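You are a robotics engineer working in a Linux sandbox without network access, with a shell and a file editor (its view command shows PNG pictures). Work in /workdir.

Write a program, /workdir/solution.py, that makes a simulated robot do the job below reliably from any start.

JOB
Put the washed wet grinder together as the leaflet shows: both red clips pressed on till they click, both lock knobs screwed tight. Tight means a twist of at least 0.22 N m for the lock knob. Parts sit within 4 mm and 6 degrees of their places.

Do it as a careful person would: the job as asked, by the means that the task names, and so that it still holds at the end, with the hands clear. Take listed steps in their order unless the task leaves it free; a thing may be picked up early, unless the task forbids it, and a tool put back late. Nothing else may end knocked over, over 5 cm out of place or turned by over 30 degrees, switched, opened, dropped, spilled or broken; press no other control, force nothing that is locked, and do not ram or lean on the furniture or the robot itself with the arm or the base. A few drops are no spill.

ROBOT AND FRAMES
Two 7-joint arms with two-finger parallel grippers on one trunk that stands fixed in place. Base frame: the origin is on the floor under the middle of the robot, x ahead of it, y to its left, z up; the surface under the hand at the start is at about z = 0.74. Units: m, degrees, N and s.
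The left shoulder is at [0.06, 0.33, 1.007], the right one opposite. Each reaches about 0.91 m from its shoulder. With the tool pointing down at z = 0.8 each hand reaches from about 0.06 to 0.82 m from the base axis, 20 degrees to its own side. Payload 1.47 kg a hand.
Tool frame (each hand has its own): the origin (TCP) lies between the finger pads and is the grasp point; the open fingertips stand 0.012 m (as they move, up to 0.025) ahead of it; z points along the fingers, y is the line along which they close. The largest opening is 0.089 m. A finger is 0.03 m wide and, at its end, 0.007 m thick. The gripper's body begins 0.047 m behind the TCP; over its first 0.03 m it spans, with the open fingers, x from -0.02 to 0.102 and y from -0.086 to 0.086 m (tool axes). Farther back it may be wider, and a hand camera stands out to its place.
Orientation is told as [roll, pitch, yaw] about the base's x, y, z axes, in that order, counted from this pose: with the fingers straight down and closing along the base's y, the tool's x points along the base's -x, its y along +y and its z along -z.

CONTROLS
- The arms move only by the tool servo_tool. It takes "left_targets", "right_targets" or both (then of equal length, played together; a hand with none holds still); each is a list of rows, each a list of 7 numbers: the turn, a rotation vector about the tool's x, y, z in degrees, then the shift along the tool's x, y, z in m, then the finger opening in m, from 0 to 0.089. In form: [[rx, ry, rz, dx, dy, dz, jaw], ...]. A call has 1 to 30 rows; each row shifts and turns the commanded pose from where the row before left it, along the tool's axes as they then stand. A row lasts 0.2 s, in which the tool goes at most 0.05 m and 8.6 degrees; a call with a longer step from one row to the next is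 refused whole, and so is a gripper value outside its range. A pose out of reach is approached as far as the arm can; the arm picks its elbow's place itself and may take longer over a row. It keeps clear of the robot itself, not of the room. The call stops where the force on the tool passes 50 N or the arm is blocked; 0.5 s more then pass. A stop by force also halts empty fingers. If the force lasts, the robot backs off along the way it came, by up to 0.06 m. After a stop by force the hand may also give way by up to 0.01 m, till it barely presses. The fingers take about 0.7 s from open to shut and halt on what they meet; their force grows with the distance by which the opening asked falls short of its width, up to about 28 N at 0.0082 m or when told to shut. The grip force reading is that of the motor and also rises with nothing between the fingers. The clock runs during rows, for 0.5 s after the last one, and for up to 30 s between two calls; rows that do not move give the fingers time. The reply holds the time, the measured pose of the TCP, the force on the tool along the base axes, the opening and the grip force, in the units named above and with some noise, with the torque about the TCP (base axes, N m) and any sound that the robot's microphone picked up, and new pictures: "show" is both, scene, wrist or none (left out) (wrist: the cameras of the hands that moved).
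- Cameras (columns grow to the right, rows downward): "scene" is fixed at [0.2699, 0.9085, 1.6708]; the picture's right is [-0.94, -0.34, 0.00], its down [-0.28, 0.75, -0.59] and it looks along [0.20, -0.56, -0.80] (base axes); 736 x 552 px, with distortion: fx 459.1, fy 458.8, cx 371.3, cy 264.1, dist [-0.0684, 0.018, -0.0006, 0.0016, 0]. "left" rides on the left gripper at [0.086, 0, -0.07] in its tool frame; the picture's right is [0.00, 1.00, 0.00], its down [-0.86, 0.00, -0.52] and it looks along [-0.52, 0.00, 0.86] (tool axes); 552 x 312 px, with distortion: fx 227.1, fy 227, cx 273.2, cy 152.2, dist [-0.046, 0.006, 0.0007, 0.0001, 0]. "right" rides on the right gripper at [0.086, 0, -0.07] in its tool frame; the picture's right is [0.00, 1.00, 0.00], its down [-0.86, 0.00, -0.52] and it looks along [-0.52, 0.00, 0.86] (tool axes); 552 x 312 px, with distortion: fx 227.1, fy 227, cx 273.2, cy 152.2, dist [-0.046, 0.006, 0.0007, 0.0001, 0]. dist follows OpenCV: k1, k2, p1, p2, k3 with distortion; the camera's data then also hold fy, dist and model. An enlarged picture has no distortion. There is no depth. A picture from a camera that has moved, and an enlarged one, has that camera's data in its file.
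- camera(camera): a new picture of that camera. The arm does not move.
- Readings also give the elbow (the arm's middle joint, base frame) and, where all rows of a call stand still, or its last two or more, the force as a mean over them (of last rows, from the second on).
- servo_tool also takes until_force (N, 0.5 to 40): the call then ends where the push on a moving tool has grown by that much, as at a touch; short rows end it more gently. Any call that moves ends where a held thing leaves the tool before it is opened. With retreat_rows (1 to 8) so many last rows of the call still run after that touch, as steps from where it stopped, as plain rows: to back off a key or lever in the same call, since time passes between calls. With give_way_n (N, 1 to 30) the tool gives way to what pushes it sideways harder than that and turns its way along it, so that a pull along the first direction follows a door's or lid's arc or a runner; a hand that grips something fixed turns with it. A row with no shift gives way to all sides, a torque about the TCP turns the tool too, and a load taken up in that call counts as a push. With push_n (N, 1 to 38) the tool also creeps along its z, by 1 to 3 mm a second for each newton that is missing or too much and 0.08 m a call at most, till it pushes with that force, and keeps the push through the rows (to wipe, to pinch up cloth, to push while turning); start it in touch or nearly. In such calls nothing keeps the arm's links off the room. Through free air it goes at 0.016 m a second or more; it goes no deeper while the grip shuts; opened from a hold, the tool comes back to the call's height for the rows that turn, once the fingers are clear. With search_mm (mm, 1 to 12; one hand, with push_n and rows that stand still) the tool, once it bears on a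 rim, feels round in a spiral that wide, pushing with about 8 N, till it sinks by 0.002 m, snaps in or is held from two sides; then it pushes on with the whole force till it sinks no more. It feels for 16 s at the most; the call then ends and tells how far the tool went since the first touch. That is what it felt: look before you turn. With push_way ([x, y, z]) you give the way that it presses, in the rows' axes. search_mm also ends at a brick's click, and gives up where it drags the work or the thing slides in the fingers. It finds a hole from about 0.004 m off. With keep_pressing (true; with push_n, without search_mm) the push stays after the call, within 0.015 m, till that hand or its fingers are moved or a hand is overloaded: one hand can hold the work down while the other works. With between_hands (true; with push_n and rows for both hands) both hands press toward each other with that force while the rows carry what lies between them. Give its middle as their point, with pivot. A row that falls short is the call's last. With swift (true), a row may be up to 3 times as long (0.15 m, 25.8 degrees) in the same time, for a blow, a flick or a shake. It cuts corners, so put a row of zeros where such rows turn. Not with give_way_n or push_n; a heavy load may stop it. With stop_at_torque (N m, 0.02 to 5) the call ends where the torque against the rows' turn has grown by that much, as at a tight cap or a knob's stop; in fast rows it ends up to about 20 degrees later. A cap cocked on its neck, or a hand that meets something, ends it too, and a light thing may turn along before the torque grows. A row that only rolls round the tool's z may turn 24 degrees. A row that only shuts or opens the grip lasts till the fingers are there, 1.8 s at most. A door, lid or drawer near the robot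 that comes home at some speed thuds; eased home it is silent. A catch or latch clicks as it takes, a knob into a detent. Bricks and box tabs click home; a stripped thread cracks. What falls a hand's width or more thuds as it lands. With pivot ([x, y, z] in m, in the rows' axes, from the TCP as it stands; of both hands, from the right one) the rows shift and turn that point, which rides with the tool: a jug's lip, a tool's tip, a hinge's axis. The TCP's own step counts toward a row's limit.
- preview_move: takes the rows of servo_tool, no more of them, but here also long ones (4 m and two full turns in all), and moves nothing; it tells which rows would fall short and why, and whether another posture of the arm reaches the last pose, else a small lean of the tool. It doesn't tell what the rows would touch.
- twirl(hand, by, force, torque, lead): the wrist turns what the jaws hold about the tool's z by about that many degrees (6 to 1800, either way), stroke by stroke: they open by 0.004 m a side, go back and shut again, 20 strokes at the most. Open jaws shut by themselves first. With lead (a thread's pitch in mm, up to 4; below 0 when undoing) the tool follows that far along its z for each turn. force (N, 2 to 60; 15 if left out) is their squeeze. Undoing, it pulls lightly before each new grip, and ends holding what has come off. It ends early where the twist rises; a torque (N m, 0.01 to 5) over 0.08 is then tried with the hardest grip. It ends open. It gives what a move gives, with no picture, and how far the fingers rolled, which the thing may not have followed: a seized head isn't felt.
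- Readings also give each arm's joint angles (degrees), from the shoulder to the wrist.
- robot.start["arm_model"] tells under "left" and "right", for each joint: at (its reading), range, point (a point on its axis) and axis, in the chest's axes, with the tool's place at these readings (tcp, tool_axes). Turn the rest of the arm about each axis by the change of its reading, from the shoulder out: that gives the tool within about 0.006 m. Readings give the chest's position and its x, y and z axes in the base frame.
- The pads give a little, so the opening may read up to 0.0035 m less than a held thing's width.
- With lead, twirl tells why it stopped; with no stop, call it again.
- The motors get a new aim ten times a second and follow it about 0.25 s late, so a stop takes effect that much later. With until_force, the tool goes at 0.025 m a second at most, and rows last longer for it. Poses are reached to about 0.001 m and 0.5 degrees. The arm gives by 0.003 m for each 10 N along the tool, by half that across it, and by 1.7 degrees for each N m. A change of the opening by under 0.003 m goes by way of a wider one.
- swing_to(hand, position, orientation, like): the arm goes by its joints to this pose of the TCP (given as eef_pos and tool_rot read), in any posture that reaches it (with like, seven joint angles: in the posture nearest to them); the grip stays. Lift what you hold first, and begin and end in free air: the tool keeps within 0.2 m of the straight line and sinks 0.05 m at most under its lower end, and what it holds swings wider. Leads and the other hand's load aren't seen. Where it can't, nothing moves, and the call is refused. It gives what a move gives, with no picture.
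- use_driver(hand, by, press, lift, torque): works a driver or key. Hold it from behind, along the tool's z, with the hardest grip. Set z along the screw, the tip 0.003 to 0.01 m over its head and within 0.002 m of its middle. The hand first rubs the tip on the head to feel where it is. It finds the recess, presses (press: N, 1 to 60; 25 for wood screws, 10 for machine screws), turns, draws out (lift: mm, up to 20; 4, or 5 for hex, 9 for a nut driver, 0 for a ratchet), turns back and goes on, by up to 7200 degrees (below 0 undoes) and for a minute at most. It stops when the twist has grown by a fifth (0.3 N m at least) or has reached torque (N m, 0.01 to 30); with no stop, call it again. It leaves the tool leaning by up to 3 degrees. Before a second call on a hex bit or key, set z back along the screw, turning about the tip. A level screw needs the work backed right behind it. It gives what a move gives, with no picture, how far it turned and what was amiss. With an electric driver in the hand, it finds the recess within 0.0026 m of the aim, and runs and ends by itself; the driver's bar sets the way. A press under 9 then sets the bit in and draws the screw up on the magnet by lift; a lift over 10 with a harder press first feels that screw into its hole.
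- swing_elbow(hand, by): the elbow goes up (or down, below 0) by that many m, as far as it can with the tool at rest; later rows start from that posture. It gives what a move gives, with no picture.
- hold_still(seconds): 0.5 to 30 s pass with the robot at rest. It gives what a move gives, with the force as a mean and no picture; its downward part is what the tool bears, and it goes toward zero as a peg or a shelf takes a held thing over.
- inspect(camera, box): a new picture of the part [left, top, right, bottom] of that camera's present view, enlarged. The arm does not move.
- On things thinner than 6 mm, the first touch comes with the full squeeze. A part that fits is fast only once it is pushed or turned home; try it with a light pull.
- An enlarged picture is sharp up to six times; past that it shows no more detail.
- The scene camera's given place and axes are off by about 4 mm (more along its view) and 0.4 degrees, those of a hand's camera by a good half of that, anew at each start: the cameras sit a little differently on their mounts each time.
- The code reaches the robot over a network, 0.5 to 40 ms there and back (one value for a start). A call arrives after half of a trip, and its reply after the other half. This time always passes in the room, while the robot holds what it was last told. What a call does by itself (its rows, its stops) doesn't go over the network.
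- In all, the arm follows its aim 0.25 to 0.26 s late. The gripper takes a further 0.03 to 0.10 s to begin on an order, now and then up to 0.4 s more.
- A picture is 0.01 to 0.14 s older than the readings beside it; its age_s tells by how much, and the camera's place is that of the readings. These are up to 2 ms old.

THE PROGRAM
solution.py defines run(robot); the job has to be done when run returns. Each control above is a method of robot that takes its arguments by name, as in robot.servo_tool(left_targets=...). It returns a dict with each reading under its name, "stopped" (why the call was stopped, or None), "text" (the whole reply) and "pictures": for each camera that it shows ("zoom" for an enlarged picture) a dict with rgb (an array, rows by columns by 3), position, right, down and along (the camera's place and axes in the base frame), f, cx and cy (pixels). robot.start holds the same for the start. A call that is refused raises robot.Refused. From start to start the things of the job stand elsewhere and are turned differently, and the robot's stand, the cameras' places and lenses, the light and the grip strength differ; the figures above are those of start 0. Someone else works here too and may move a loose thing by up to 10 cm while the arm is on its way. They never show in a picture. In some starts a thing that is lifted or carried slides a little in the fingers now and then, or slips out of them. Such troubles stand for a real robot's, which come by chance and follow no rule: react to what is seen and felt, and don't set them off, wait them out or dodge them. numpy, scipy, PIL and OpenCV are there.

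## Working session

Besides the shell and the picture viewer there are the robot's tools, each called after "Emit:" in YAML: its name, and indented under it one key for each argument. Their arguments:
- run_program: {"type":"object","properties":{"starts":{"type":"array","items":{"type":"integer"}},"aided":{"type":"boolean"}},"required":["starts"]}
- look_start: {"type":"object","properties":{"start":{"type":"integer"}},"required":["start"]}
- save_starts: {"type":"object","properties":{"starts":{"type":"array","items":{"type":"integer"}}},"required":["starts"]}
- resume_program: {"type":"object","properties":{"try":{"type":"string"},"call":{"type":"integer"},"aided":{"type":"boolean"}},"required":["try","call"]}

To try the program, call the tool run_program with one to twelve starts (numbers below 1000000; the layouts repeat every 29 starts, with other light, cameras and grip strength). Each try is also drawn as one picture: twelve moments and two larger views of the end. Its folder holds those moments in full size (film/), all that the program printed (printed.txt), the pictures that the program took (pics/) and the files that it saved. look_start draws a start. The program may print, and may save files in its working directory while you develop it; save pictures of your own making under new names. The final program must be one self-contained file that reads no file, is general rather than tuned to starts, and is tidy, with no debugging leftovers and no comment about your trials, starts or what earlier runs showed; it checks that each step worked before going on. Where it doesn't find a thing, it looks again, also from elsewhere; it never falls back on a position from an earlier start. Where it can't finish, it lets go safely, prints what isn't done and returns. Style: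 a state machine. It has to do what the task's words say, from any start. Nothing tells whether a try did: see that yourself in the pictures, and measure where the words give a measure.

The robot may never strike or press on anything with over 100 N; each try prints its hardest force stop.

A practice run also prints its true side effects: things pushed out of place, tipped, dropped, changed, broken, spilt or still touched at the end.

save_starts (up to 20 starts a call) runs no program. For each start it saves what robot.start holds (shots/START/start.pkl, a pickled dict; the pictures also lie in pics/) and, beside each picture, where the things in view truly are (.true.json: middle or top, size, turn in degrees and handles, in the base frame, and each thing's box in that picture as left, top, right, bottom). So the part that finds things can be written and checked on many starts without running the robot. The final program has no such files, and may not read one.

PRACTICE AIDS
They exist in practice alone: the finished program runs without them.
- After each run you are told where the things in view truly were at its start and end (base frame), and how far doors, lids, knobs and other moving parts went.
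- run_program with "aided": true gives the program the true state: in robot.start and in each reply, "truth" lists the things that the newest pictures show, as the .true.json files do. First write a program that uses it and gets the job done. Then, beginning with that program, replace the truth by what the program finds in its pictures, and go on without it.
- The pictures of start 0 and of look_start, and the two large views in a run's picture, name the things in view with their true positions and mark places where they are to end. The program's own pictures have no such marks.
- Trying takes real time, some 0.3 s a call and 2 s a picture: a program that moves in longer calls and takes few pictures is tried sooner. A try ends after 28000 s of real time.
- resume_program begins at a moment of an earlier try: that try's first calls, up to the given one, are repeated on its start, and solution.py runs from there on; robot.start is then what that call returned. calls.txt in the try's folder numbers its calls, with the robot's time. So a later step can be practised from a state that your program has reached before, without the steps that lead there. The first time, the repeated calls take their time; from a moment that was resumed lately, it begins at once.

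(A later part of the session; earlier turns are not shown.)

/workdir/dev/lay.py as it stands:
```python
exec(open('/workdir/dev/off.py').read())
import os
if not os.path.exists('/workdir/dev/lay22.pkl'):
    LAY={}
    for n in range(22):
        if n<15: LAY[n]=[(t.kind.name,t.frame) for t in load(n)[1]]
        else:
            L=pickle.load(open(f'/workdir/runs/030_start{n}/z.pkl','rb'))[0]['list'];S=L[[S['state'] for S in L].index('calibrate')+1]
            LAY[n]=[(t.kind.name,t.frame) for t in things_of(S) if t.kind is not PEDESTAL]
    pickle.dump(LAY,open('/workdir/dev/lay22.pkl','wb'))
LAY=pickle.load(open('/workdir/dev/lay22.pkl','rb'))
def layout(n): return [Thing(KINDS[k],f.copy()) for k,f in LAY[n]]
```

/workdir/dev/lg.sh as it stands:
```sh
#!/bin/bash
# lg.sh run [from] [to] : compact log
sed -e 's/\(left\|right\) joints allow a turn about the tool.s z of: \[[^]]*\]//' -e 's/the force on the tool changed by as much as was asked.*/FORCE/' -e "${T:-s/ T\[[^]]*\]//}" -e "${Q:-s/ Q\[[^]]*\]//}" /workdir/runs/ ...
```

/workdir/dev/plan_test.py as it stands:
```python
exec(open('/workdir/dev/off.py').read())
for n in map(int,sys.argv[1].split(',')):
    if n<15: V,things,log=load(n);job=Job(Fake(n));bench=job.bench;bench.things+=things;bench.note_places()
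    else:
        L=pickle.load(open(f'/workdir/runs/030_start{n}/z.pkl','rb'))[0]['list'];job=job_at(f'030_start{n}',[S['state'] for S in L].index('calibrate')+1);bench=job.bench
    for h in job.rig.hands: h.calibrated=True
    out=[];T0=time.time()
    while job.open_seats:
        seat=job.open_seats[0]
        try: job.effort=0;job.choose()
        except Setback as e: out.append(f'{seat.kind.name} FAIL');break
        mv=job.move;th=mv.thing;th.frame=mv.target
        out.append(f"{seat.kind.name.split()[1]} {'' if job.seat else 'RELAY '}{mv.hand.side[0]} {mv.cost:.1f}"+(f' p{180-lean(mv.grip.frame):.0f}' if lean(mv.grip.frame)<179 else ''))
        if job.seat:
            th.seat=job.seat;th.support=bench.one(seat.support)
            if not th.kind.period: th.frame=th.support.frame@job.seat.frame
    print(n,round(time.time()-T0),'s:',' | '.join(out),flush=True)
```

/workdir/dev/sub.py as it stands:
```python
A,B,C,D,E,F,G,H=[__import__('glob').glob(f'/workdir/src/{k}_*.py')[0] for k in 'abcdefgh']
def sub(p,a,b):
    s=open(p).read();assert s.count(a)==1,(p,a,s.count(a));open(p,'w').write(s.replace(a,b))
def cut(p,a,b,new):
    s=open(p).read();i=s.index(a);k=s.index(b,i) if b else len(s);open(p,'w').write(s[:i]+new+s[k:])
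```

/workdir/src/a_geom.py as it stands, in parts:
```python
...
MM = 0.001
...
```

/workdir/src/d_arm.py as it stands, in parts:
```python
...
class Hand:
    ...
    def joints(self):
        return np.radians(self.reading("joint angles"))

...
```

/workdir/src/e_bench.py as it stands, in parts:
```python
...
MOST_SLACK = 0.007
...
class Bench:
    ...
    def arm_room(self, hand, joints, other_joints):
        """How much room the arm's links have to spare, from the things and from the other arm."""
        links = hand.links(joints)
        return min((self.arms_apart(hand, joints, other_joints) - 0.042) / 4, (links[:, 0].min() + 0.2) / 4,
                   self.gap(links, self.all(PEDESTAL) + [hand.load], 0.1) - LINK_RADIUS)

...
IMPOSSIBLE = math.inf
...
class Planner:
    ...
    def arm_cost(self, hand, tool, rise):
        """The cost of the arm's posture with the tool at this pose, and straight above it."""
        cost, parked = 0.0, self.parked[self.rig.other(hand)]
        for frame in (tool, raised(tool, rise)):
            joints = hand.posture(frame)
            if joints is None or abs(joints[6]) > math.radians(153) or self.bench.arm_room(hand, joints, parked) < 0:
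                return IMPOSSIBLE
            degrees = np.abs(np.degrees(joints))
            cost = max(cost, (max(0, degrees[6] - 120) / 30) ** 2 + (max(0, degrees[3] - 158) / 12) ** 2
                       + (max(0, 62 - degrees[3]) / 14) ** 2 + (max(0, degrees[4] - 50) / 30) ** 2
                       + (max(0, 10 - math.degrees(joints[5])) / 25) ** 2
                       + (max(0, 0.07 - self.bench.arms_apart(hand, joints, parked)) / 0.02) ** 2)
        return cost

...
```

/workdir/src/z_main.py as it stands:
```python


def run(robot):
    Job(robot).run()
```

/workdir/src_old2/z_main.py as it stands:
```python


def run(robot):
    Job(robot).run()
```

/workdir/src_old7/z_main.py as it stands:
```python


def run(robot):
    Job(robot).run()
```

```bash
cd /workdir; export OMP_NUM_THREADS=1 OPENBLAS_NUM_THREADS=1; cat > /tmp/e.py <<'E'
exec(open('/workdir/dev/sub.py').read())
sub(E,'''            if joints is None or abs(joints[6]) > math.radians(153) or self.bench.arm_room(hand, joints, parked) < 0:
                return IMPOSSIBLE
            degrees = np.abs(np.degrees(joints))
            cost = max(cost, (max(0, degrees[6] - 120) / 30) ** 2 + (max(0, degrees[3] - 158) / 12) ** 2
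''','''            if joints is None or abs(joints[6]) > math.radians(153):
                return IMPOSSIBLE
            degrees, room = np.abs(np.degrees(joints)), self.bench.arm_room(hand, joints, parked)
            if room < -MOST_SLACK / 2:
                return IMPOSSIBLE
            cost = max(cost, (room < 0) * (12 - room / MM)
                       + (max(0, degrees[6] - 120) / 30) ** 2 + (max(0, degrees[3] - 158) / 12) ** 2
''')
E
python /tmp/e.py; (python dev/plan_test.py 7,8,14,21,18 > /tmp/p1.txt 2>&1 &) ; timeout 500 python dev/pick_test.py COUPLER,STONE 600; sleep 30; cut -c1-400 /tmp/p1.txt; cat dev/mock.py | head -60
```

```text
COUPLER 0 of 600 31 s

STONE 3 of 600 12 s
   seed 115 lay 13 [0.795 0.118] h0 leaflet36 base51 drum98
   seed 376 lay 8 [0.784 0.162] h162 base40 leaflet56 drum68
   seed 524 lay 1 [0.623 0.054] h93 leaflet22 base32 drum86
7 18 s: coupler RELAY r 12.9 p44 | coupler l 2.5 | drum l 0.4 | bush l 9.4 p24 | cradle l 0.0 | stone r 5.8 | stone RELAY r 5.4 | stone l 2.6 | clip r 3.8 | clip l 6.5 p24 | wiper l 1.6 | wiper RELAY l 7.8 | wiper l 5.1 p12 | lid l 0.3 | arm l 0.0 | knob l 0.7 | knob r 2.2
8 17 s: coupler l 1.8 | drum l 0.5 | bush l 4.6 | cradle l 0.0 | stone RELAY r 5.1 | stone l 2.6 | stone RELAY r 9.4 p49 | stone l 2.7 | clip l 2.7 | clip RELAY r 5.4 | clip l 2.0 | wiper l 1.6 | wiper l 4.3 p12 | lid l 1.1 p12 | arm r 4.4 p34 | knob RELAY r 3.1 | knob l 0.6 | knob RELAY r 3.1 | knob l 0.6
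14 18 s: coupler l 2.5 p12 | drum l 0.8 | bush l 3.8 | cradle l 0.0 | stone RELAY r 5.0 | stone l 2.5 | stone RELAY r 7.0 p27 | stone l 2.7 | clip l 2.1 | clip RELAY r 7.0 p12 | clip l 2.0 | wiper l 1.6 | wiper l 5.6 p12 | lid l 1.1 p12 | arm r 2.5 p12 | knob r 2.1 | knob RELAY r 5.5 | knob l 3.0
21 15 s: coupler l 2.9 | drum l 0.5 | bush RELAY r 9.8 p12 | bush l 3.7 | cradle l 1.0 p12 | stone l 3.9 | stone RELAY l 6.2 p24 | stone l 2.7 | clip l 2.0 | clip l 2.1 | wiper l 1.5 | wiper l 2.4 | lid l 0.3 | arm r 1.5 | knob r 2.1 | knob r 2.1
exec(open('/workdir/dev/off.py').read())
class Mock:
    class Refused(Exception): pass
    def __init__(s,job): s.job=job;s.start=job.rig.robot.start;job.rig.robot=s;s.log=[]
    def rep(s,h,q,text=''):
        tool=h.chain(q)[2];y,p,r=Rotation.from_matrix(tool[:3,:3]@TOOL_DOWN).as_euler('ZYX',degrees=True)
        return {h.side+'_eef_pos':tool[:3,3]-h.bias,h.side+'_tool_rot':[r,p,y],h.side+'_joint angles':np.degrees(q),'stopped':None,'text':text}
    def hand(s,side): return getattr(s.job.rig,side)
    def servo_tool(s,**a):
        side='left' if 'left_targets' in a else 'right';h=s.hand(side);q=h.joints;T=h.command;text=''
        for row in a[side+'_targets']:
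            T=T@pose(row[3:6],rotation(np.radians(row[:3])));n=h.solve(T,q,reach=0.655)
            if n is None: text='out of reach';break
            q=n
        s.log.append(f"servo {side[0]}{len(a[side+'_targets'])}{text}");return {**s.rep(h,q,text),side+'_grip_width':h.width if h.load else row[6]}
    def swing_elbow(s,hand,by):
        h=s.hand(hand);q=h.levelled(h.joints);s.log.append('elbow');return s.rep(h,h.joints if q is None else q)
    def swing_to(s,hand,position,orientation,like):
        h=s.hand(hand);q=h.solve(tool_pose(np.array(position)+h.bias,orientation[2],orientation[1],orientation[0]),np.radians(like));s.log.append(f'swing {np.round(like)} {np.abs(np.degrees(q)-like).max():.1f}');return s.rep(h,q)
```

```bash
cd /workdir; rm -rf src_old8; cp -r src src_old8; python dev/build.py --stop 'N[0]>1400'; python -c "import ast;ast.parse(open('solution.py').read())"
```

```text
(no output)
```

Emit:
run_program:
  starts: [47,50,67,68,69,70,71,95,44,45]

```text
start 47: the program ran to its end; ended at 1048 s after 653 calls; force stops 0; side effects: none; picture: runs/031_start47/film.png
truly, at the start (base frame, m): black coupler middle [0.278, 0.23, 0.748], turned -84.0 degrees; grinder drum middle [0.331, 0.444, 0.795], turned -90.0 degrees; white bush middle [0.386, -0.075, 0.746], turned 145.0 degrees; roller cradle middle [0.32, -0.204, 0.799], turned -93.0 degrees; roller stone middle [0.652, 0.06, 0.768], turned 26.0 degrees; green wiper middle [0.493, 0.709, 0.762], turned -16.0 degrees; roller stone middle [0.465, -0.416, 0.768], turned 17.0 degrees; green wiper middle [0.304, 0.586, 0.762], turned 176.0 degrees; drum lid middle [0.582, 0.474, 0.752], turned -94.0 degrees; lock arm middle [0.553, -0.171, 0.746], turned -106.0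 degrees; red clip middle [0.281, 0.128, 0.749], turned -172.0 degrees; red clip middle [0.219, -0.047, 0.749], turned -94.0 degrees; lock knob middle [0.297, -0.384, 0.751], turned 61.0 degrees; lock knob middle [0.472, -0.34, 0.751], turned 155.0 degrees; grinder base middle [0.45, 0.134, 0.864], turned -90.0 degrees
truly, at the end (base frame, m): grinder drum middle [0.45, 0.179, 0.882], turned -32.0 degrees; roller cradle middle [0.449, 0.18, 0.919], turned -89.0 degrees; roller stone middle [0.451, 0.13, 0.882], turned 91.0 degrees; green wiper middle [0.521, 0.177, 0.89], turned -89.0 degrees; roller stone middle [0.449, 0.227, 0.882], turned -89.0 degrees; green wiper middle [0.378, 0.182, 0.89], turned 91.0 degrees; drum lid middle [0.449, 0.179, 0.942], turned -93.0 degrees; lock arm middle [0.45, 0.092, 0.969], turned -90.0 degrees; red clip middle [0.448, 0.259, 0.922], turned -89.0 degrees; red clip middle [0.45, 0.1, 0.922], turned -89.0 degrees; lock knob middle [0.483, 0.008, 0.986], turned 44.0 degrees; lock knob middle [0.417, 0.008, 0.986], turned 143.0 degrees
The grinder is put together.
open seats 0 calls 653 real 1851 cpu 45

start 50: the program ran to its end; ended at 1103 s after 680 calls; force stops 0; side effects: none; picture: runs/031_start50/film.png
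truly, at the start (base frame, m): black coupler middle [0.326, 0.383, 0.748], turned -79.0 degrees; grinder drum middle [0.381, 0.544, 0.795], turned -93.0 degrees; white bush middle [0.358, 0.203, 0.746], turned 137.0 degrees; roller cradle middle [0.415, -0.232, 0.799], turned 179.0 degrees; roller stone middle [0.467, -0.044, 0.768], turned -29.0 degrees; green wiper middle [0.433, 0.711, 0.762], turned -87.0 degrees; roller stone middle [0.695, 0.159, 0.768], turned 82.0 degrees; green wiper middle [0.416, 0.807, 0.762], turned -71.0 degrees; drum lid middle [0.622, 0.5, 0.752], turned -90.0 degrees; lock arm middle [0.689, -0.091, 0.746], turned -89.0 degrees; red clip middle [0.316, 0.057, 0.749], turned 18.0 degrees; red clip middle [0.305, -0.082, 0.749], turned -51.0 degrees; lock knob middle [0.592, -0.233, 0.751], turned 131.0 degrees; lock knob middle [0.562, -0.069, 0.751], turned -20.0 degrees; grinder base middle [0.5, 0.184, 0.864], turned -90.0 degrees
truly, at the end (base frame, m): grinder drum middle [0.5, 0.23, 0.882], turned -95.0 degrees; roller cradle middle [0.5, 0.23, 0.919], turned -90.0 degrees; roller stone middle [0.5, 0.182, 0.882], turned 90.0 degrees; green wiper middle [0.571, 0.226, 0.89], turned -90.0 degrees; roller stone middle [0.5, 0.28, 0.882], turned 90.0 degrees; green wiper middle [0.428, 0.234, 0.89], turned 91.0 degrees; drum lid middle [0.5, 0.23, 0.942], turned -90.0 degrees; lock arm middle [0.499, 0.141, 0.969], turned -90.0 degrees; red clip middle [0.499, 0.31, 0.922], turned 91.0 degrees; red clip middle [0.5, 0.151, 0.922], turned -90.0 degrees; lock knob middle [0.533, 0.058, 0.986], turned 108.0 degrees; lock knob middle [0.467, 0.058, 0.986], turned -36.0 degrees
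The grinder is put together.
open seats 0 calls 680 real 1916 cpu 48

start 67: the program ran to its end; ended at 1189 s after 729 calls; force stops 0; side effects: none; picture: runs/031_start67/film.png
truly, at the start (base frame, m): black coupler middle [0.268, 0.066, 0.748], turned 92.0 degrees; grinder drum middle [0.353, 0.515, 0.795], turned -90.0 degrees; white bush middle [0.22, 0.252, 0.746], turned 109.0 degrees; roller cradle middle [0.299, -0.106, 0.799], turned -87.0 degrees; roller stone middle [0.36, -0.299, 0.768], turned -92.0 degrees; green wiper middle [0.57, 0.71, 0.762], turned 157.0 degrees; roller stone middle [0.64, 0.047, 0.768], turned 82.0 degrees; green wiper middle [0.389, 0.778, 0.762], turned -13.0 degrees; drum lid middle [0.602, 0.545, 0.752], turned -90.0 degrees; lock arm middle [0.542, -0.131, 0.746], turned -23.0 degrees; red clip middle [0.284, 0.127, 0.749], turned 178.0 degrees; red clip middle [0.299, 0.274, 0.749], turned 122.0 degrees; lock knob middle [0.496, -0.272, 0.751], turned -135.0 degrees; lock knob middle [0.287, -0.291, 0.751], turned -176.0 degrees; grinder base middle [0.45, 0.184, 0.864], turned -90.0 degrees
truly, at the end (base frame, m): black coupler middle [0.45, 0.23, 0.833], turned 180.0 degrees; grinder drum middle [0.449, 0.231, 0.882], turned -91.0 degrees; roller cradle middle [0.45, 0.231, 0.919], turned -92.0 degrees; roller stone middle [0.449, 0.182, 0.882], turned -91.0 degrees; green wiper middle [0.379, 0.238, 0.89], turned 88.0 degrees; roller stone middle [0.452, 0.281, 0.882], turned 88.0 degrees; drum lid middle [0.449, 0.23, 0.942], turned -90.0 degrees; lock arm middle [0.45, 0.142, 0.969], turned -90.0 degrees; lock knob middle [0.483, 0.058, 0.986], turned -155.0 degrees; lock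 knob middle [0.417, 0.058, 0.986], turned -106.0 degrees
The grinder is put together.
open seats 0 calls 729 real 1998 cpu 58

start 68: the program ran to its end; ended at 1149 s after 709 calls; force stops 0; side effects: none; picture: runs/031_start68/film.png
truly, at the start (base frame, m): black coupler middle [0.261, 0.284, 0.748], turned 174.0 degrees; grinder drum middle [0.34, 0.51, 0.795], turned -90.0 degrees; white bush middle [0.268, 0.367, 0.746], turned -94.0 degrees; roller cradle middle [0.287, -0.126, 0.799], turned -83.0 degrees; roller stone middle [0.439, -0.382, 0.768], turned -80.0 degrees; roller stone middle [0.418, -0.172, 0.768], turned -81.0 degrees; green wiper middle [0.544, 0.765, 0.762], turned -90.0 degrees; drum lid middle [0.585, 0.528, 0.752], turned -93.0 degrees; lock arm middle [0.59, -0.239, 0.746], turned -174.0 degrees; red clip middle [0.309, 0.148, 0.749], turned 10.0 degrees; red clip middle [0.288, 0.042, 0.749], turned 71.0 degrees; lock knob middle [0.288, -0.288, 0.751], turned 163.0 degrees; lock knob middle [0.466, -0.061, 0.751], turned 141.0 degrees; grinder base middle [0.45, 0.184, 0.864], turned -90.0 degrees
truly, at the end (base frame, m): grinder drum middle [0.451, 0.229, 0.882], turned -101.0 degrees; roller cradle middle [0.451, 0.229, 0.919], turned -91.0 degrees; roller stone middle [0.45, 0.18, 0.882], turned -90.0 degrees; green wiper middle [0.379, 0.235, 0.89], turned 90.0 degrees; roller stone middle [0.451, 0.278, 0.882], turned -91.0 degrees; green wiper middle [0.522, 0.224, 0.89], turned -91.0 degrees; drum lid middle [0.45, 0.23, 0.942], turned -93.0 degrees; lock arm middle [0.449, 0.141, 0.969], turned -90.0 degrees; red clip middle [0.451, 0.309, 0.922], turned 90.0 degrees; red clip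 middle [0.45, 0.15, 0.922], turned -90.0 degrees; lock knob middle [0.483, 0.058, 0.986], turned -153.0 degrees; lock knob middle [0.417, 0.058, 0.986], turned 125.0 degrees
The grinder is put together.
open seats 0 calls 709 real 1888 cpu 44

start 69: the program ran to its end; ended at 1110 s after 659 calls; force stops 0; side effects: none; picture: runs/031_start69/film.png
truly, at the start (base frame, m): black coupler middle [0.318, 0.223, 0.748], turned 38.0 degrees; grinder drum middle [0.355, 0.477, 0.795], turned -92.0 degrees; white bush middle [0.337, 0.106, 0.746], turned -37.0 degrees; roller cradle middle [0.385, -0.202, 0.799], turned -81.0 degrees; roller stone middle [0.536, -0.034, 0.768], turned 88.0 degrees; green wiper middle [0.505, 0.554, 0.762], turned -172.0 degrees; roller stone middle [0.523, -0.371, 0.768], turned 28.0 degrees; green wiper middle [0.346, 0.795, 0.762], turned 24.0 degrees; drum lid middle [0.732, 0.551, 0.752], turned 152.0 degrees; lock arm middle [0.701, -0.186, 0.746], turned 111.0 degrees; red clip middle [0.267, 0.083, 0.749], turned -59.0 degrees; red clip middle [0.431, -0.013, 0.749], turned 116.0 degrees; lock knob middle [0.423, -0.38, 0.751], turned -145.0 degrees; lock knob middle [0.37, -0.053, 0.751], turned -69.0 degrees; grinder base middle [0.5, 0.184, 0.864], turned -90.0 degrees
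truly, at the end (base frame, m): black coupler middle [0.5, 0.23, 0.833], turned 89.0 degrees; grinder drum middle [0.5, 0.23, 0.882], turned -91.0 degrees; white bush middle [0.5, 0.23, 0.86], turned 37.0 degrees; roller cradle middle [0.499, 0.23, 0.919], turned -86.0 degrees; roller stone middle [0.496, 0.278, 0.882], turned 93.0 degrees; green wiper middle [0.571, 0.231, 0.89], turned -85.0 degrees; roller stone middle [0.503, 0.181, 0.882], turned 94.0 degrees; green wiper middle [0.428, 0.229, 0.89], turned 93.0 degrees; drum lid middle [0.5, 0.229, 0.942], turned 153.0 degrees; lock arm middle [0.499, 0.142, 0.969], turned -90.0 degrees; red clip middle [0.494, 0.309, 0.922], turned -87.0 degrees; lock knob middle [0.467, 0.058, 0.986], turned -162.0 degrees; lock knob middle [0.533, 0.058, 0.986], turned -89.0 degrees
The grinder is put together.
open seats 0 calls 659 real 1855 cpu 53

start 70: the program ran to its end; ended at 1084 s after 659 calls; force stops 0; side effects: none; picture: runs/031_start70/film.png
truly, at the start (base frame, m): black coupler middle [0.337, 0.179, 0.748], turned 94.0 degrees; grinder drum middle [0.373, 0.485, 0.795], turned -96.0 degrees; white bush middle [0.318, 0.022, 0.746], turned 149.0 degrees; roller cradle middle [0.338, -0.135, 0.799], turned -90.0 degrees; roller stone middle [0.674, -0.013, 0.768], turned 84.0 degrees; green wiper middle [0.373, 0.742, 0.762], turned 75.0 degrees; roller stone middle [0.343, -0.353, 0.768], turned -173.0 degrees; green wiper middle [0.425, 0.679, 0.762], turned -167.0 degrees; drum lid middle [0.711, 0.565, 0.752], turned 23.0 degrees; lock arm middle [0.699, -0.219, 0.746], turned 16.0 degrees; red clip middle [0.275, 0.259, 0.749], turned -175.0 degrees; red clip middle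 [0.307, 0.063, 0.749], turned 103.0 degrees; lock knob middle [0.533, -0.229, 0.751], turned 81.0 degrees; lock knob middle [0.497, -0.086, 0.751], turned -142.0 degrees; grinder base middle [0.5, 0.134, 0.864], turned -90.0 degrees
truly, at the end (base frame, m): black coupler middle [0.5, 0.179, 0.833], turned -180.0 degrees; grinder drum middle [0.5, 0.18, 0.882], turned -97.0 degrees; roller cradle middle [0.5, 0.18, 0.919], turned -91.0 degrees; roller stone middle [0.501, 0.229, 0.882], turned 90.0 degrees; green wiper middle [0.428, 0.185, 0.89], turned 89.0 degrees; roller stone middle [0.5, 0.13, 0.882], turned -91.0 degrees; drum lid middle [0.498, 0.18, 0.942], turned 27.0 degrees; lock arm middle [0.5, 0.091, 0.969], turned -90.0 degrees; red clip middle [0.499, 0.1, 0.922], turned 89.0 degrees; lock knob middle [0.533, 0.008, 0.986], turned 60.0 degrees; lock knob middle [0.467, 0.008, 0.986], turned -160.0 degrees
The grinder is put together.
open seats 0 calls 659 real 1813 cpu 44

start 71: the program ran to its end; ended at 1259 s after 821 calls; force stops 0; side effects: none; picture: runs/031_start71/film.png
truly, at the start (base frame, m): black coupler middle [0.424, 0.312, 0.748], turned -12.0 degrees; grinder drum middle [0.495, 0.57, 0.795], turned -88.0 degrees; white bush middle [0.434, 0.407, 0.746], turned 151.0 degrees; roller cradle middle [0.435, -0.09, 0.799], turned -85.0 degrees; roller stone middle [0.558, -0.02, 0.768], turned -90.0 degrees; green wiper middle [0.481, 0.799, 0.762], turned -174.0 degrees; roller stone middle [0.61, -0.347, 0.768], turned -153.0 degrees; green wiper middle [0.441, 0.737, 0.762], turned 32.0 degrees; drum lid middle [0.824, 0.664, 0.752], turned 89.0 degrees; lock arm middle [0.722, -0.105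, 0.746], turned -2.0 degrees; red clip middle [0.432, 0.157, 0.749], turned 16.0 degrees; red clip middle [0.437, 0.089, 0.749], turned 146.0 degrees; lock knob middle [0.58, -0.249, 0.751], turned 33.0 degrees; lock knob middle [0.651, -0.242, 0.751], turned -105.0 degrees; grinder base middle [0.6, 0.234, 0.864], turned -90.0 degrees
truly, at the end (base frame, m): black coupler middle [0.6, 0.279, 0.833], turned 0.0 degrees; grinder drum middle [0.6, 0.279, 0.882], turned -103.0 degrees; white bush middle [0.6, 0.279, 0.86], turned 114.0 degrees; roller cradle middle [0.6, 0.28, 0.919], turned -93.0 degrees; roller stone middle [0.602, 0.328, 0.882], turned -92.0 degrees; green wiper middle [0.528, 0.287, 0.89], turned 88.0 degrees; roller stone middle [0.597, 0.23, 0.882], turned -93.0 degrees; green wiper middle [0.671, 0.273, 0.89], turned -93.0 degrees; drum lid middle [0.599, 0.28, 0.942], turned 88.0 degrees; lock arm middle [0.6, 0.191, 0.969], turned -90.0 degrees; red clip middle [0.603, 0.359, 0.922], turned 88.0 degrees; red clip middle [0.596, 0.201, 0.922], turned 87.0 degrees; lock knob middle [0.567, 0.108, 0.986], turned 13.0 degrees; lock knob middle [0.633, 0.108, 0.986], turned -123.0 degrees
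The grinder is put together.
open seats 0 calls 821 real 2092 cpu 49

start 95: the program ran to its end; ended at 1244 s after 756 calls; force stops 0; side effects: none; picture: runs/031_start95/film.png
truly, at the start (base frame, m): black coupler middle [0.407, 0.207, 0.748], turned 14.0 degrees; grinder drum middle [0.469, 0.577, 0.795], turned -78.0 degrees; white bush middle [0.443, 0.134, 0.746], turned 13.0 degrees; roller cradle middle [0.459, -0.08, 0.799], turned -85.0 degrees; roller stone middle [0.779, 0.052, 0.768], turned -133.0 degrees; green wiper middle [0.405, 0.793, 0.762], turned -141.0 degrees; roller stone middle [0.393, -0.238, 0.768], turned 164.0 degrees; green wiper middle [0.616, 0.76, 0.762], turned 151.0 degrees; drum lid middle [0.736, 0.53, 0.752], turned -179.0 degrees; lock arm middle [0.733, -0.159, 0.746], turned -173.0 degrees; red clip middle [0.402, 0.123, 0.749], turned -15.0 degrees; red clip middle [0.447, 0.078, 0.749], turned -88.0 degrees; lock knob middle [0.611, -0.328, 0.751], turned -35.0 degrees; lock knob middle [0.489, -0.261, 0.751], turned -101.0 degrees; grinder base middle [0.6, 0.234, 0.864], turned -90.0 degrees
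truly, at the end (base frame, m): grinder drum middle [0.6, 0.28, 0.882], turned -71.0 degrees; white bush middle [0.601, 0.28, 0.86], turned 100.0 degrees; roller cradle middle [0.6, 0.28, 0.919], turned -90.0 degrees; roller stone middle [0.599, 0.231, 0.882], turned 90.0 degrees; green wiper middle [0.672, 0.276, 0.89], turned -91.0 degrees; roller stone middle [0.6, 0.33, 0.882], turned 90.0 degrees; drum lid middle [0.601, 0.279, 0.942], turned -179.0 degrees; lock arm middle [0.599, 0.191, 0.969], turned -90.0 degrees; red clip middle [0.6, 0.201, 0.922], turned -90.0 degrees; red clip middle [0.601, 0.359, 0.922], turned -90.0 degrees; lock knob middle [0.633, 0.108, 0.986], turned -58.0 degrees; lock knob middle [0.567, 0.108, 0.986], turned -125.0 degrees
The grinder is put together.
open seats 0 calls 756 real 1957 cpu 62

start 44: the program ran to its end; ended at 1092 s after 677 calls; force stops 0; side effects: none; picture: runs/031_start44/film.png
truly, at the start (base frame, m): black coupler middle [0.293, 0.287, 0.748], turned 90.0 degrees; grinder drum middle [0.315, 0.49, 0.795], turned -87.0 degrees; white bush middle [0.319, -0.058, 0.746], turned -27.0 degrees; roller cradle middle [0.291, -0.183, 0.799], turned -89.0 degrees; roller stone middle [0.438, -0.08, 0.768], turned -92.0 degrees; green wiper middle [0.264, 0.661, 0.762], turned 70.0 degrees; roller stone middle [0.421, -0.175, 0.768], turned -18.0 degrees; green wiper middle [0.48, 0.718, 0.762], turned 40.0 degrees; drum lid middle [0.563, 0.481, 0.752], turned -88.0 degrees; lock arm middle [0.647, -0.143, 0.746], turned -114.0 degrees; red clip middle [0.221, 0.18, 0.749], turned -168.0 degrees; red clip middle [0.28, 0.104, 0.749], turned 69.0 degrees; lock knob middle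 [0.322, -0.344, 0.751], turned -19.0 degrees; lock knob middle [0.494, -0.297, 0.751], turned -159.0 degrees; grinder base middle [0.45, 0.184, 0.864], turned -90.0 degrees
truly, at the end (base frame, m): grinder drum middle [0.45, 0.23, 0.882], turned -111.0 degrees; roller cradle middle [0.45, 0.23, 0.919], turned -88.0 degrees; roller stone middle [0.452, 0.18, 0.882], turned 91.0 degrees; roller stone middle [0.449, 0.278, 0.882], turned -89.0 degrees; green wiper middle [0.522, 0.228, 0.89], turned -88.0 degrees; drum lid middle [0.449, 0.23, 0.942], turned -87.0 degrees; lock arm middle [0.45, 0.142, 0.969], turned -90.0 degrees; lock knob middle [0.417, 0.058, 0.986], turned -37.0 degrees; lock knob middle [0.483, 0.058, 0.986], turned -175.0 degrees
The grinder is put together.
open seats 0 calls 677 real 1852 cpu 43

start 45: the program ran to its end; ended at 1137 s after 704 calls; force stops 0; side effects: none; picture: runs/031_start45/film.png
truly, at the start (base frame, m): black coupler middle [0.291, 0.337, 0.748], turned -94.0 degrees; grinder drum middle [0.323, 0.509, 0.795], turned -102.0 degrees; white bush middle [0.22, 0.098, 0.746], turned -83.0 degrees; roller cradle middle [0.376, -0.141, 0.799], turned -88.0 degrees; roller stone middle [0.695, -0.008, 0.768], turned 104.0 degrees; green wiper middle [0.34, 0.687, 0.762], turned 62.0 degrees; roller stone middle [0.31, -0.384, 0.768], turned -159.0 degrees; green wiper middle [0.548, 0.73, 0.762], turned 95.0 degrees; drum lid middle [0.574, 0.478, 0.752], turned -90.0 degrees; lock arm middle [0.654, -0.247, 0.746], turned -147.0 degrees; red clip middle [0.253, -0.021, 0.749], turned -97.0 degrees; red clip middle [0.244, 0.241, 0.749], turned -142.0 degrees; lock knob middle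 [0.537, -0.06, 0.751], turned -60.0 degrees; lock knob middle [0.407, -0.361, 0.751], turned -68.0 degrees; grinder base middle [0.45, 0.184, 0.864], turned -90.0 degrees
truly, at the end (base frame, m): grinder drum middle [0.45, 0.231, 0.882], turned -106.0 degrees; roller cradle middle [0.45, 0.231, 0.919], turned -89.0 degrees; roller stone middle [0.449, 0.281, 0.882], turned -89.0 degrees; green wiper middle [0.522, 0.228, 0.89], turned -89.0 degrees; roller stone middle [0.451, 0.183, 0.882], turned -89.0 degrees; green wiper middle [0.378, 0.233, 0.89], turned 91.0 degrees; drum lid middle [0.45, 0.23, 0.942], turned -88.0 degrees; lock arm middle [0.45, 0.142, 0.969], turned -90.0 degrees; red clip middle [0.451, 0.152, 0.922], turned -89.0 degrees; red clip middle [0.448, 0.31, 0.922], turned 92.0 degrees; lock knob middle [0.417, 0.058, 0.986], turned -83.0 degrees; lock knob middle [0.483, 0.058, 0.986], turned -90.0 degrees
approach: the arm fell short
The grinder is put together.
open seats 0 calls 704 real 1912 cpu 42
```

```bash
cd /workdir; for d in runs/031_*; do echo "== $d snaps $(grep -c 'heard: snap' $d/log.txt) tight $(grep -c 'rose to the torque' $d/log.txt) thud $(grep -c thud $d/log.txt) crack $(grep -c crack $d/log.txt) ease $(grep -c '== ease' $d/log.txt) retry $(grep -c '== retry' $d/log.txt) search $(grep -c '== search' $d/log.txt) examine $(grep -c '== examine' $d/log.txt) review $(grep -c '== review' $d/log.txt) swing $(grep -c "'like'" $d/log.txt)"; awk '/PLAN/{p=$3" "$4} /== (ease|retry|search|examine|recover)/{printf "%s:%s%s  ", p,$2,$3} END{print ""}' $d/log.txt; done; python - <<'E'
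import cv2,glob,numpy as np
ims=[]
for d in sorted(glob.glob('/workdir/runs/031_*')):
    f=sorted(glob.glob(d+'/film/*'))
    if not ims: print([x.split('/')[-1] for x in f])
    im=cv2.imread(d+'/film.png')[600:1000,50:590];im=cv2.resize(im,(432,320));cv2.putText(im,d.split('start')[-1],(5,25),0,0.9,(0,255,255),2);ims.append(im)
ims+=[np.zeros_like(ims[0])]*2
cv2.imwrite('/workdir/pics/a.png',np.vstack([np.hstack(ims[i:i+4]) for i in (0,4,8)]))
E
```

```text
== runs/031_start44 snaps 2 tight 2 thud 0 crack 0 ease 1 retry 0 search 0 examine 0 review 0 swing 1
roller stone:ease#61  
== runs/031_start45 snaps 2 tight 2 thud 0 crack 0 ease 2 retry 0 search 1 examine 1 review 0 swing 1
red clip:recover#84  red clip:search#85  red clip:examine#87  lock knob:ease#147  lock knob:ease#160  
== runs/031_start47 snaps 2 tight 2 thud 0 crack 0 ease 3 retry 0 search 0 examine 0 review 0 swing 0
green wiper:ease#93  lock arm:ease#125  lock knob:ease#148  
== runs/031_start50 snaps 2 tight 2 thud 0 crack 0 ease 1 retry 1 search 0 examine 0 review 0 swing 0
lock arm:ease#139  lock arm:retry#140  
== runs/031_start67 snaps 2 tight 2 thud 0 crack 0 ease 0 retry 2 search 0 examine 0 review 0 swing 0
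red clip:retry#99  red clip:retry#105  
== runs/031_start68 snaps 2 tight 2 thud 0 crack 0 ease 2 retry 1 search 0 examine 0 review 0 swing 1
red clip:retry#72  lock arm:ease#137  lock knob:ease#149  
== runs/031_start69 snaps 2 tight 2 thud 0 crack 0 ease 1 retry 1 search 0 examine 0 review 0 swing 0
red clip:retry#91  lock knob:ease#158  
== runs/031_start70 snaps 2 tight 2 thud 0 crack 0 ease 1 retry 0 search 0 examine 0 review 0 swing 0
lock arm:ease#131  
== runs/031_start71 snaps 2 tight 2 thud 0 crack 0 ease 2 retry 5 search 1 examine 0 review 0 swing 0
black coupler:search#4  red clip:retry#91  red clip:retry#97  red clip:retry#103  red clip:retry#109  red clip:retry#115  lock knob:ease#190  lock knob:ease#211  
== runs/031_start95 snaps 2 tight 2 thud 0 crack 0 ease 0 retry 0 search 1 examine 1 review 0 swing 0
red clip:search#81  red clip:examine#83  
['00_0s.png', '01_36s.png', '02_72s.png', '03_111s.png', '04_160s.png', '05_225s.png', '06_317s.png', '07_446s.png', '08_620s.png', '09_726s.png', '10_908s.png', '11_1092s.png']
```

View /workdir/pics/a.png

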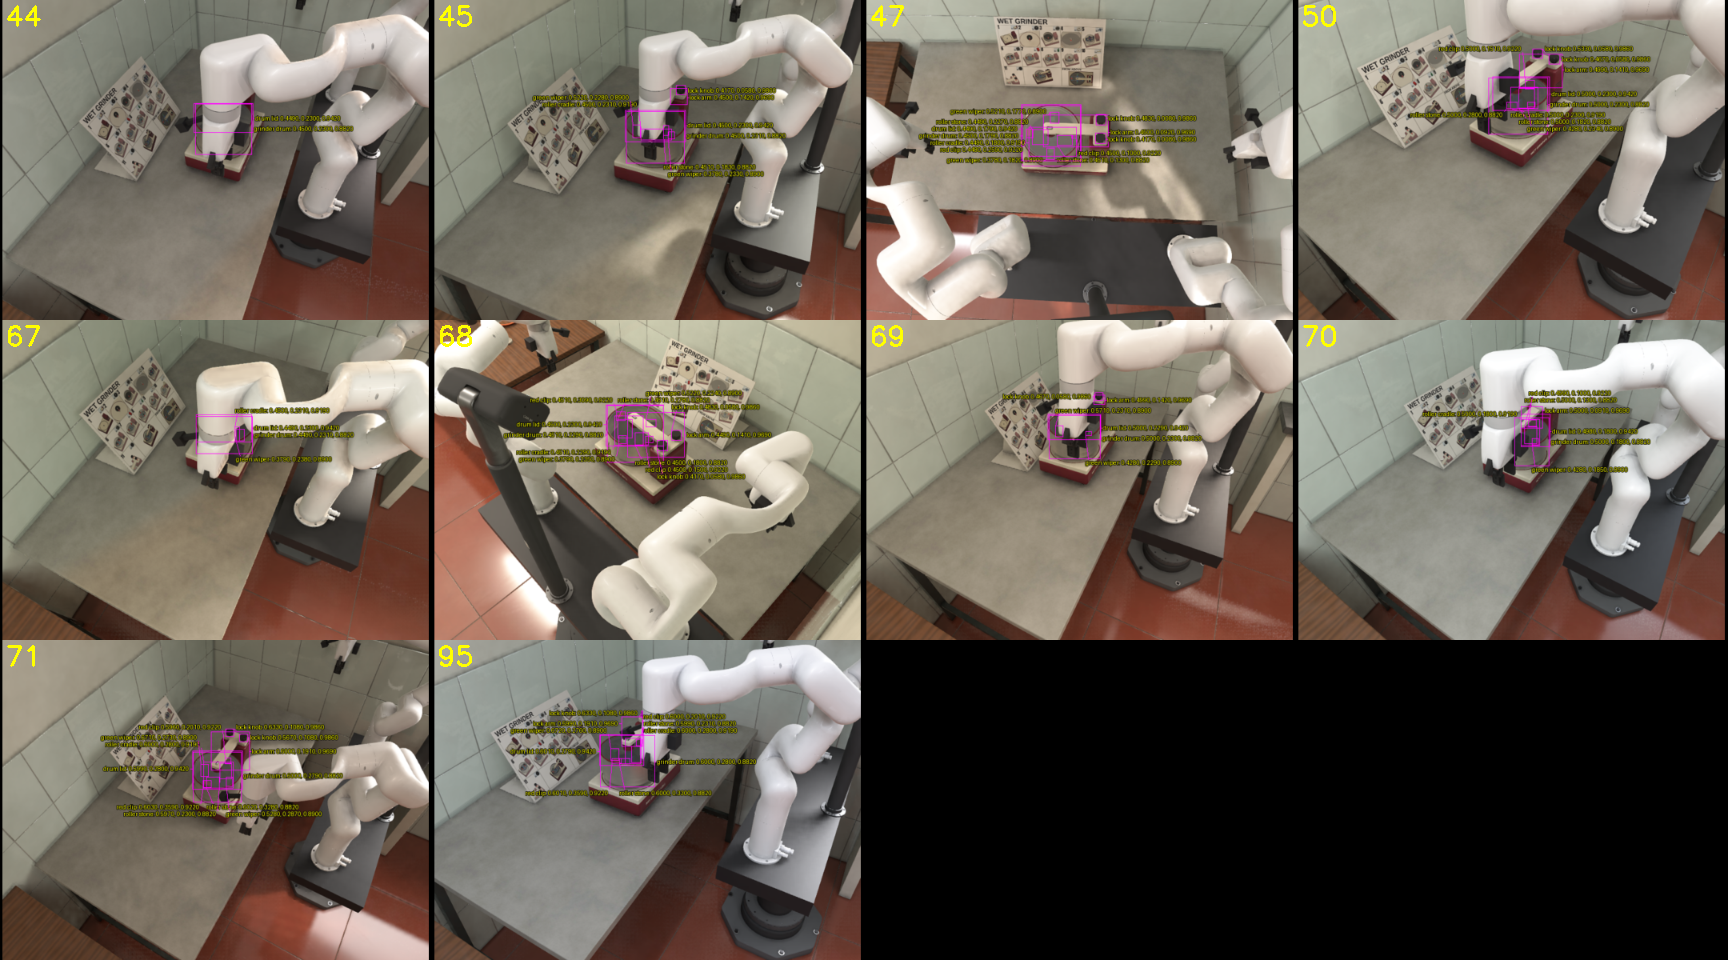

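```bash
cd /workdir; n=$(grep -n "PLAN.*clip" runs/031_start71/log.txt | head -1 | cut -d: -f1); T="s/xxx//" W=190 dev/lg.sh 031_start71 $n $((n+270)) | grep -E "PLAN|measure_|FORCE|shortfall|== retry|left at|n[12] \{'until_force': 7" | sed -e 's/stopped in row/r/' -e "s/'until_force'//"
```

```text
 PLAN 1s red clip left cost 2.5 pitch 0  from [431.2 157.9 -0.0] h15.7 l0.0 to [602.5 360.6 173.4] h88.5 l0.1
 measure_grip 0.0s [432.0 158.6 0.0] h16.3 l0.0 
 measure_slide 0.0s [0.91 0.91 0.91] slide [-0.0 -0.0 0.0][-0.0 0.0 -0.0] at [601.1 361.6 248.9] h88.5 l0.4 
 measure_slide 0.0s [0.91 0.91 0.91] slide [-0.0 -0.0 0.0][0.0 -0.0 0.0] at [601.4 360.3 204.6] h88.5 l0.4 
 measure_support 0.3s [0.64 0.78 0.69 0.81] [600.4 280.8 120.8] h88.8 l0.2 
  412 t496 servo l n2 {: 7} p[600.8 357.7 224.9] F[0.5 0.9 -0.8] T[0.0 -1.0 2.0] w26.9 g28 
  413 t497 servo l n2 {: 7} p[602.7 356.5 220.4] F[-0.4 0.2 0.1] T[-5.0 5.0 1.0] w26.9 g28 
  414 t498 servo l n2 {: 7} p[603.1 356.5 215.4] F[0.3 -0.1 0.2] T[-3.0 3.0 0.0] w26.9 g28 
  415 t500 servo l n14 {: 6} p[602.6 357.8 205.1] F[0.8 -1.1 2.7] T[2.0 2.0 1.0] w26.9 g28 r 9 (left hand): FORCE
 shortfall 3.2
 shortfall 0.5
== retry #91 n417 real 748 cpu 36
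 measure_slide 0.0s [0.89 0.91 0.91] slide [-0.0 -0.0 0.0][0.0 0.0 0.0] at [601.5 358.1 249.8] h89.1 l0.6 
 measure_slide 0.0s [0.9  0.91 0.91] slide [-0.0 -0.0 0.0][0.0 0.0 -0.0] at [604.9 359.3 204.9] h89.1 l0.6 
 measure_support 0.3s [0.58 0.77 0.65 0.78] [599.7 279.7 120.8] h89.2 l1.1 
  431 t513 servo l n2 {: 7} p[602.5 357.7 223.5] F[0.1 0.1 0.1] T[0.0 1.0 -1.0] w26.9 g27 
  432 t513 servo l n1 {: 7} p[602.1 357.4 219.2] F[0.1 0.1 1.0] T[-1.0 2.0 0.0] w26.9 g28 
  433 t514 servo l n2 {: 7} p[600.8 357.7 213.3] F[-0.4 0.4 0.0] T[-1.0 0.0 -2.0] w26.9 g28 
  434 t517 servo l n13 {: 6} p[603.0 358.3 204.3] F[-0.1 -0.4 2.1] T[2.0 0.0 -2.0] w26.9 g28 r 9 (left hand): FORCE
 shortfall 3.4
 shortfall 1.2
== retry #97 n436 real 788 cpu 36
 measure_slide 0.0s [0.9  0.92 0.92] slide [-0.0 -0.0 0.0][0.0 -0.0 0.0] at [601.4 359.0 248.6] h89.4 l1.2 
 measure_slide 0.0s [0.9  0.91 0.91] slide [-0.0 -0.0 0.0][0.0 -0.0 -0.0] at [600.7 360.1 204.8] h89.4 l1.2 
 measure_support 0.3s [0.54 0.71 0.58 0.77] [598.9 280.1 120.5] h87.6 l0.7 
  450 t529 servo l n2 {: 7} p[602.7 356.5 224.7] F[0.0 -0.7 0.1] T[2.0 -2.0 0.0] w26.9 g28 
  451 t530 servo l n2 {: 7} p[602.5 356.4 220.0] F[0.3 -0.2 0.7] T[0.0 1.0 -2.0] w26.9 g28 
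  452 t531 servo l n2 {: 7} p[603.8 354.8 215.4] F[-0.2 -0.2 1.0] T[-1.0 0.0 -1.0] w26.9 g28 
  453 t533 servo l n14 {: 6} p[603.7 356.6 204.4] F[-0.4 0.6 3.0] T[3.0 2.0 -1.0] w26.9 g28 r 9 (left hand): FORCE
 shortfall 3.2
 shortfall 0.9
== retry #103 n455 real 828 cpu 37
 measure_slide 0.0s [0.88 0.9  0.9 ] slide [-0.0 -0.0 0.0][-0.0 -0.0 -0.0] at [602.6 358.5 248.4] h87.5 l1.2 
 measure_slide 0.0s [0.89 0.9  0.9 ] slide [-0.0 -0.0 0.0][0.0 -0.0 0.0] at [602.0 360.4 204.6] h87.5 l0.9 
 measure_support 0.3s [0.59 0.77 0.67 0.76] [599.5 279.6 120.7] h88.3 l0.3 
  469 t546 servo l n2 {: 7} p[601.7 355.9 224.8] F[0.0 -0.3 0.2] T[0.0 -2.0 -3.0] w26.9 g28 
  470 t547 servo l n2 {: 7} p[602.4 355.6 219.7] F[0.5 0.8 -0.8] T[-2.0 -1.0 -1.0] w26.9 g28 
  471 t548 servo l n2 {: 7} p[602.9 355.4 214.0] F[-0.6 0.8 -0.2] T[6.0 -4.0 -6.0] w26.9 g28 
  472 t550 servo l n13 {: 6} p[603.0 356.3 204.5] F[0.4 0.6 4.1] T[5.0 6.0 -2.0] w26.9 g28 r 9 (left hand): FORCE
 shortfall 3.1
 shortfall 0.9
== retry #109 n474 real 866 cpu 37
 measure_slide 0.0s [0.88 0.9  0.9 ] slide [-0.0 -0.0 0.0][0.0 0.0 0.0] at [601.4 359.9 247.7] h88.3 l1.1 
 measure_slide 0.1s [0.89 0.9  0.9 ] slide [-0.0 -0.0 0.0][0.0 0.0 -0.0] at [602.7 358.7 204.3] h88.3 l0.8 
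 measure_support 0.3s [0.59 0.75 0.64 0.77] [599.4 279.5 120.7] h88.1 l0.2 
  488 t562 servo l n2 {: 7} p[601.3 356.2 224.9] F[0.9 -0.3 -0.9] T[-2.0 4.0 -2.0] w26.9 g28 
  489 t563 servo l n2 {: 7} p[600.5 355.8 221.0] F[-0.1 -0.2 0.1] T[-5.0 -1.0 1.0] w26.9 g28 
  490 t564 servo l n2 {: 7} p[601.6 356.4 214.7] F[0.4 -0.3 -0.7] T[3.0 5.0 -2.0] w26.9 g28 
  491 t566 servo l n14 {: 6} p[601.2 357.0 204.4] F[1.2 0.1 1.6] T[5.0 -3.0 1.0] w26.9 g28 r 10 (left hand): FORCE
 shortfall 3.0
 shortfall 0.1
== retry #115 n493 real 907 cpu 38
 measure_slide 0.0s [0.89 0.91 0.91] slide [-0.0 -0.0 0.0][-0.0 0.0 -0.0] at [602.0 359.9 247.8] h88.2 l1.1 
 measure_slide 0.0s [0.88 0.9  0.9 ] slide [-0.0 -0.0 0.0][0.0 -0.0 0.0] at [600.4 358.9 206.1] h88.2 l0.8 
 measure_support 0.3s [0.6  0.75 0.66 0.76] [599.5 279.5 120.8] h88.6 l0.3 
  507 t578 servo l n2 {: 7} p[600.5 358.2 225.7] F[0.2 -0.2 -0.2] T[2.0 0.0 7.0] w26.9 g28 
  508 t580 servo l n2 {: 7} p[601.8 357.8 219.7] F[-0.3 0.6 -0.8] T[-2.0 1.0 1.0] w26.9 g28 
  509 t580 servo l n2 {: 7} p[600.5 358.2 214.8] F[-0.3 0.1 -0.1] T[-1.0 -2.0 -1.0] w26.9 g28 
  510 t584 servo l n14 {: 6} p[602.1 358.2 198.7] F[-0.3 0.0 2.0] T[-8.0 2.0 -5.0] w26.9 g28 heard: snap | r 13 (left hand): FORCE
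 shortfall -2.8
 shortfall -2.8
 left at [601.9 360.9 170.6] h88.7 l0.9 off [2.0 -0.5 -2.8][-0.2 0.0 0.1]
 logfail measure_fitted <lambda>() takes 4 positional arguments but 5 were given
 PLAN 0s red clip left cost 3.0 pitch 12  from [436.6 89.5 -0.0] h146.2 l0.0 to [597.4 200.5 174.1] h88.6 l0.3
 measure_grip 0.0s [435.8 89.5 0.0] h145.9 l0.0 
 measure_slide 0.1s [0.83 0.79 0.79] slide [0.0 -0.0 0.0][-0.0 -0.0 -0.0] at [596.7 199.4 250.6] h88.7 l0.3 
 measure_slide 0.0s [0.82 0.82 0.82] slide [0.0 -0.0 0.0][0.0 -0.0 -0.0] at [597.1 199.4 205.7] h88.7 l0.4 
 measure_support 0.3s [0.54 0.52 0.61 0.56] [599.4 279.7 120.3] h88.0 l0.3 
  541 t613 servo l n2 {: 7} p[597.3 207.9 229.6] F[0.0 1.6 0.5] T[-1.0 0.0 -2.0] w27.2 g28 
  542 t614 servo l n2 {: 7} p[596.6 206.3 223.0] F[0.2 -0.4 -0.9] T[4.0 2.0 0.0] w27.2 g28 
  543 t615 servo l n1 {: 7} p[596.5 207.4 218.8] F[-0.4 -0.1 -0.2] T[-3.0 -2.0 -3.0] w27.2 g28 
  544 t618 servo l n14 {: 6} p[596.6 208.3 203.3] F[-0.2 -1.2 2.1] T[5.0 -1.0 1.0] w27.2 g28 heard: snap | r 13 (left hand): FORCE
 shortfall -2.3
 shortfall -2.3
 left at [596.5 201.5 171.3] h88.0 l0.5 off [0.7 -0.1 -2.3][-0.1 -0.0 -0.0]
 logfail measure_fitted <lambda>() takes 4 positional arguments but 5 were given
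 PLAN 0s green wiper left cost 1.8 pitch 0  from [443.8 725.9 -0.0] h31.4 l0.0 to [659.3 277.6 127.9] h-92.0 l0.3
 measure_grip 0.0s [444.7 726.7 -0.0] h33.7 l0.0 
 measure_slide 0.0s [0.59 0.64 0.64] slide [-0.1 0.4 0.0][0.5 0.1 -1.2] at [659.3 277.2 220.2] h-93.2 l0.8 
 measure_slide 0.2s [0.36 0.36 0.18 0.19 0.3  0.3  0.21] slide [-0.3 -0.9 -0.1][-0.6 0.3 0.1] at [657.6 277.5 177.7] h-92.0 l0.6 
 measure_support 0.3s [0.68 0.79 0.67 0.8 ] [599.5 281.1 120.3] h87.6 l1.0 
  576 t654 servo l n2 {: 7} p[657.7 277.0 216.8] F[0.1 -0.1 -0.1] T[0.0 -1.0 2.0] w18.0 g28 
  577 t655 servo l n2 {: 7} p[657.2 278.2 209.5] F[0.6 0.0 -0.5] T[0.0 2.0 -1.0] w18.0 g28 
  578 t656 servo l n1 {: 7} p[655.9 279.3 204.2] F[1.2 -0.4 -0.5] T[2.0 -3.0 -1.0] w18.0 g28 
  579 t660 servo l n22 {: 6} p[656.7 279.1 170.9] F[-0.8 0.2 2.0] T[1.0 5.0 -5.0] w18.0 g28 r 21 (left hand): FORCE
 shortfall -2.9
 left at [659.8 279.8 125.2] h-92.0 l1.1 off [-1.3 0.4 -2.9][-0.1 0.0 0.4]
 logfail measure_fitted <lambda>() takes 4 positional arguments but 5 were given
 PLAN 0s green wiper left cost 2.1 pitch 0  from [484.1 812.7 -0.0] h-173.9 l0.0 to [539.5 283.5 127.5] h87.6 l1.0
```

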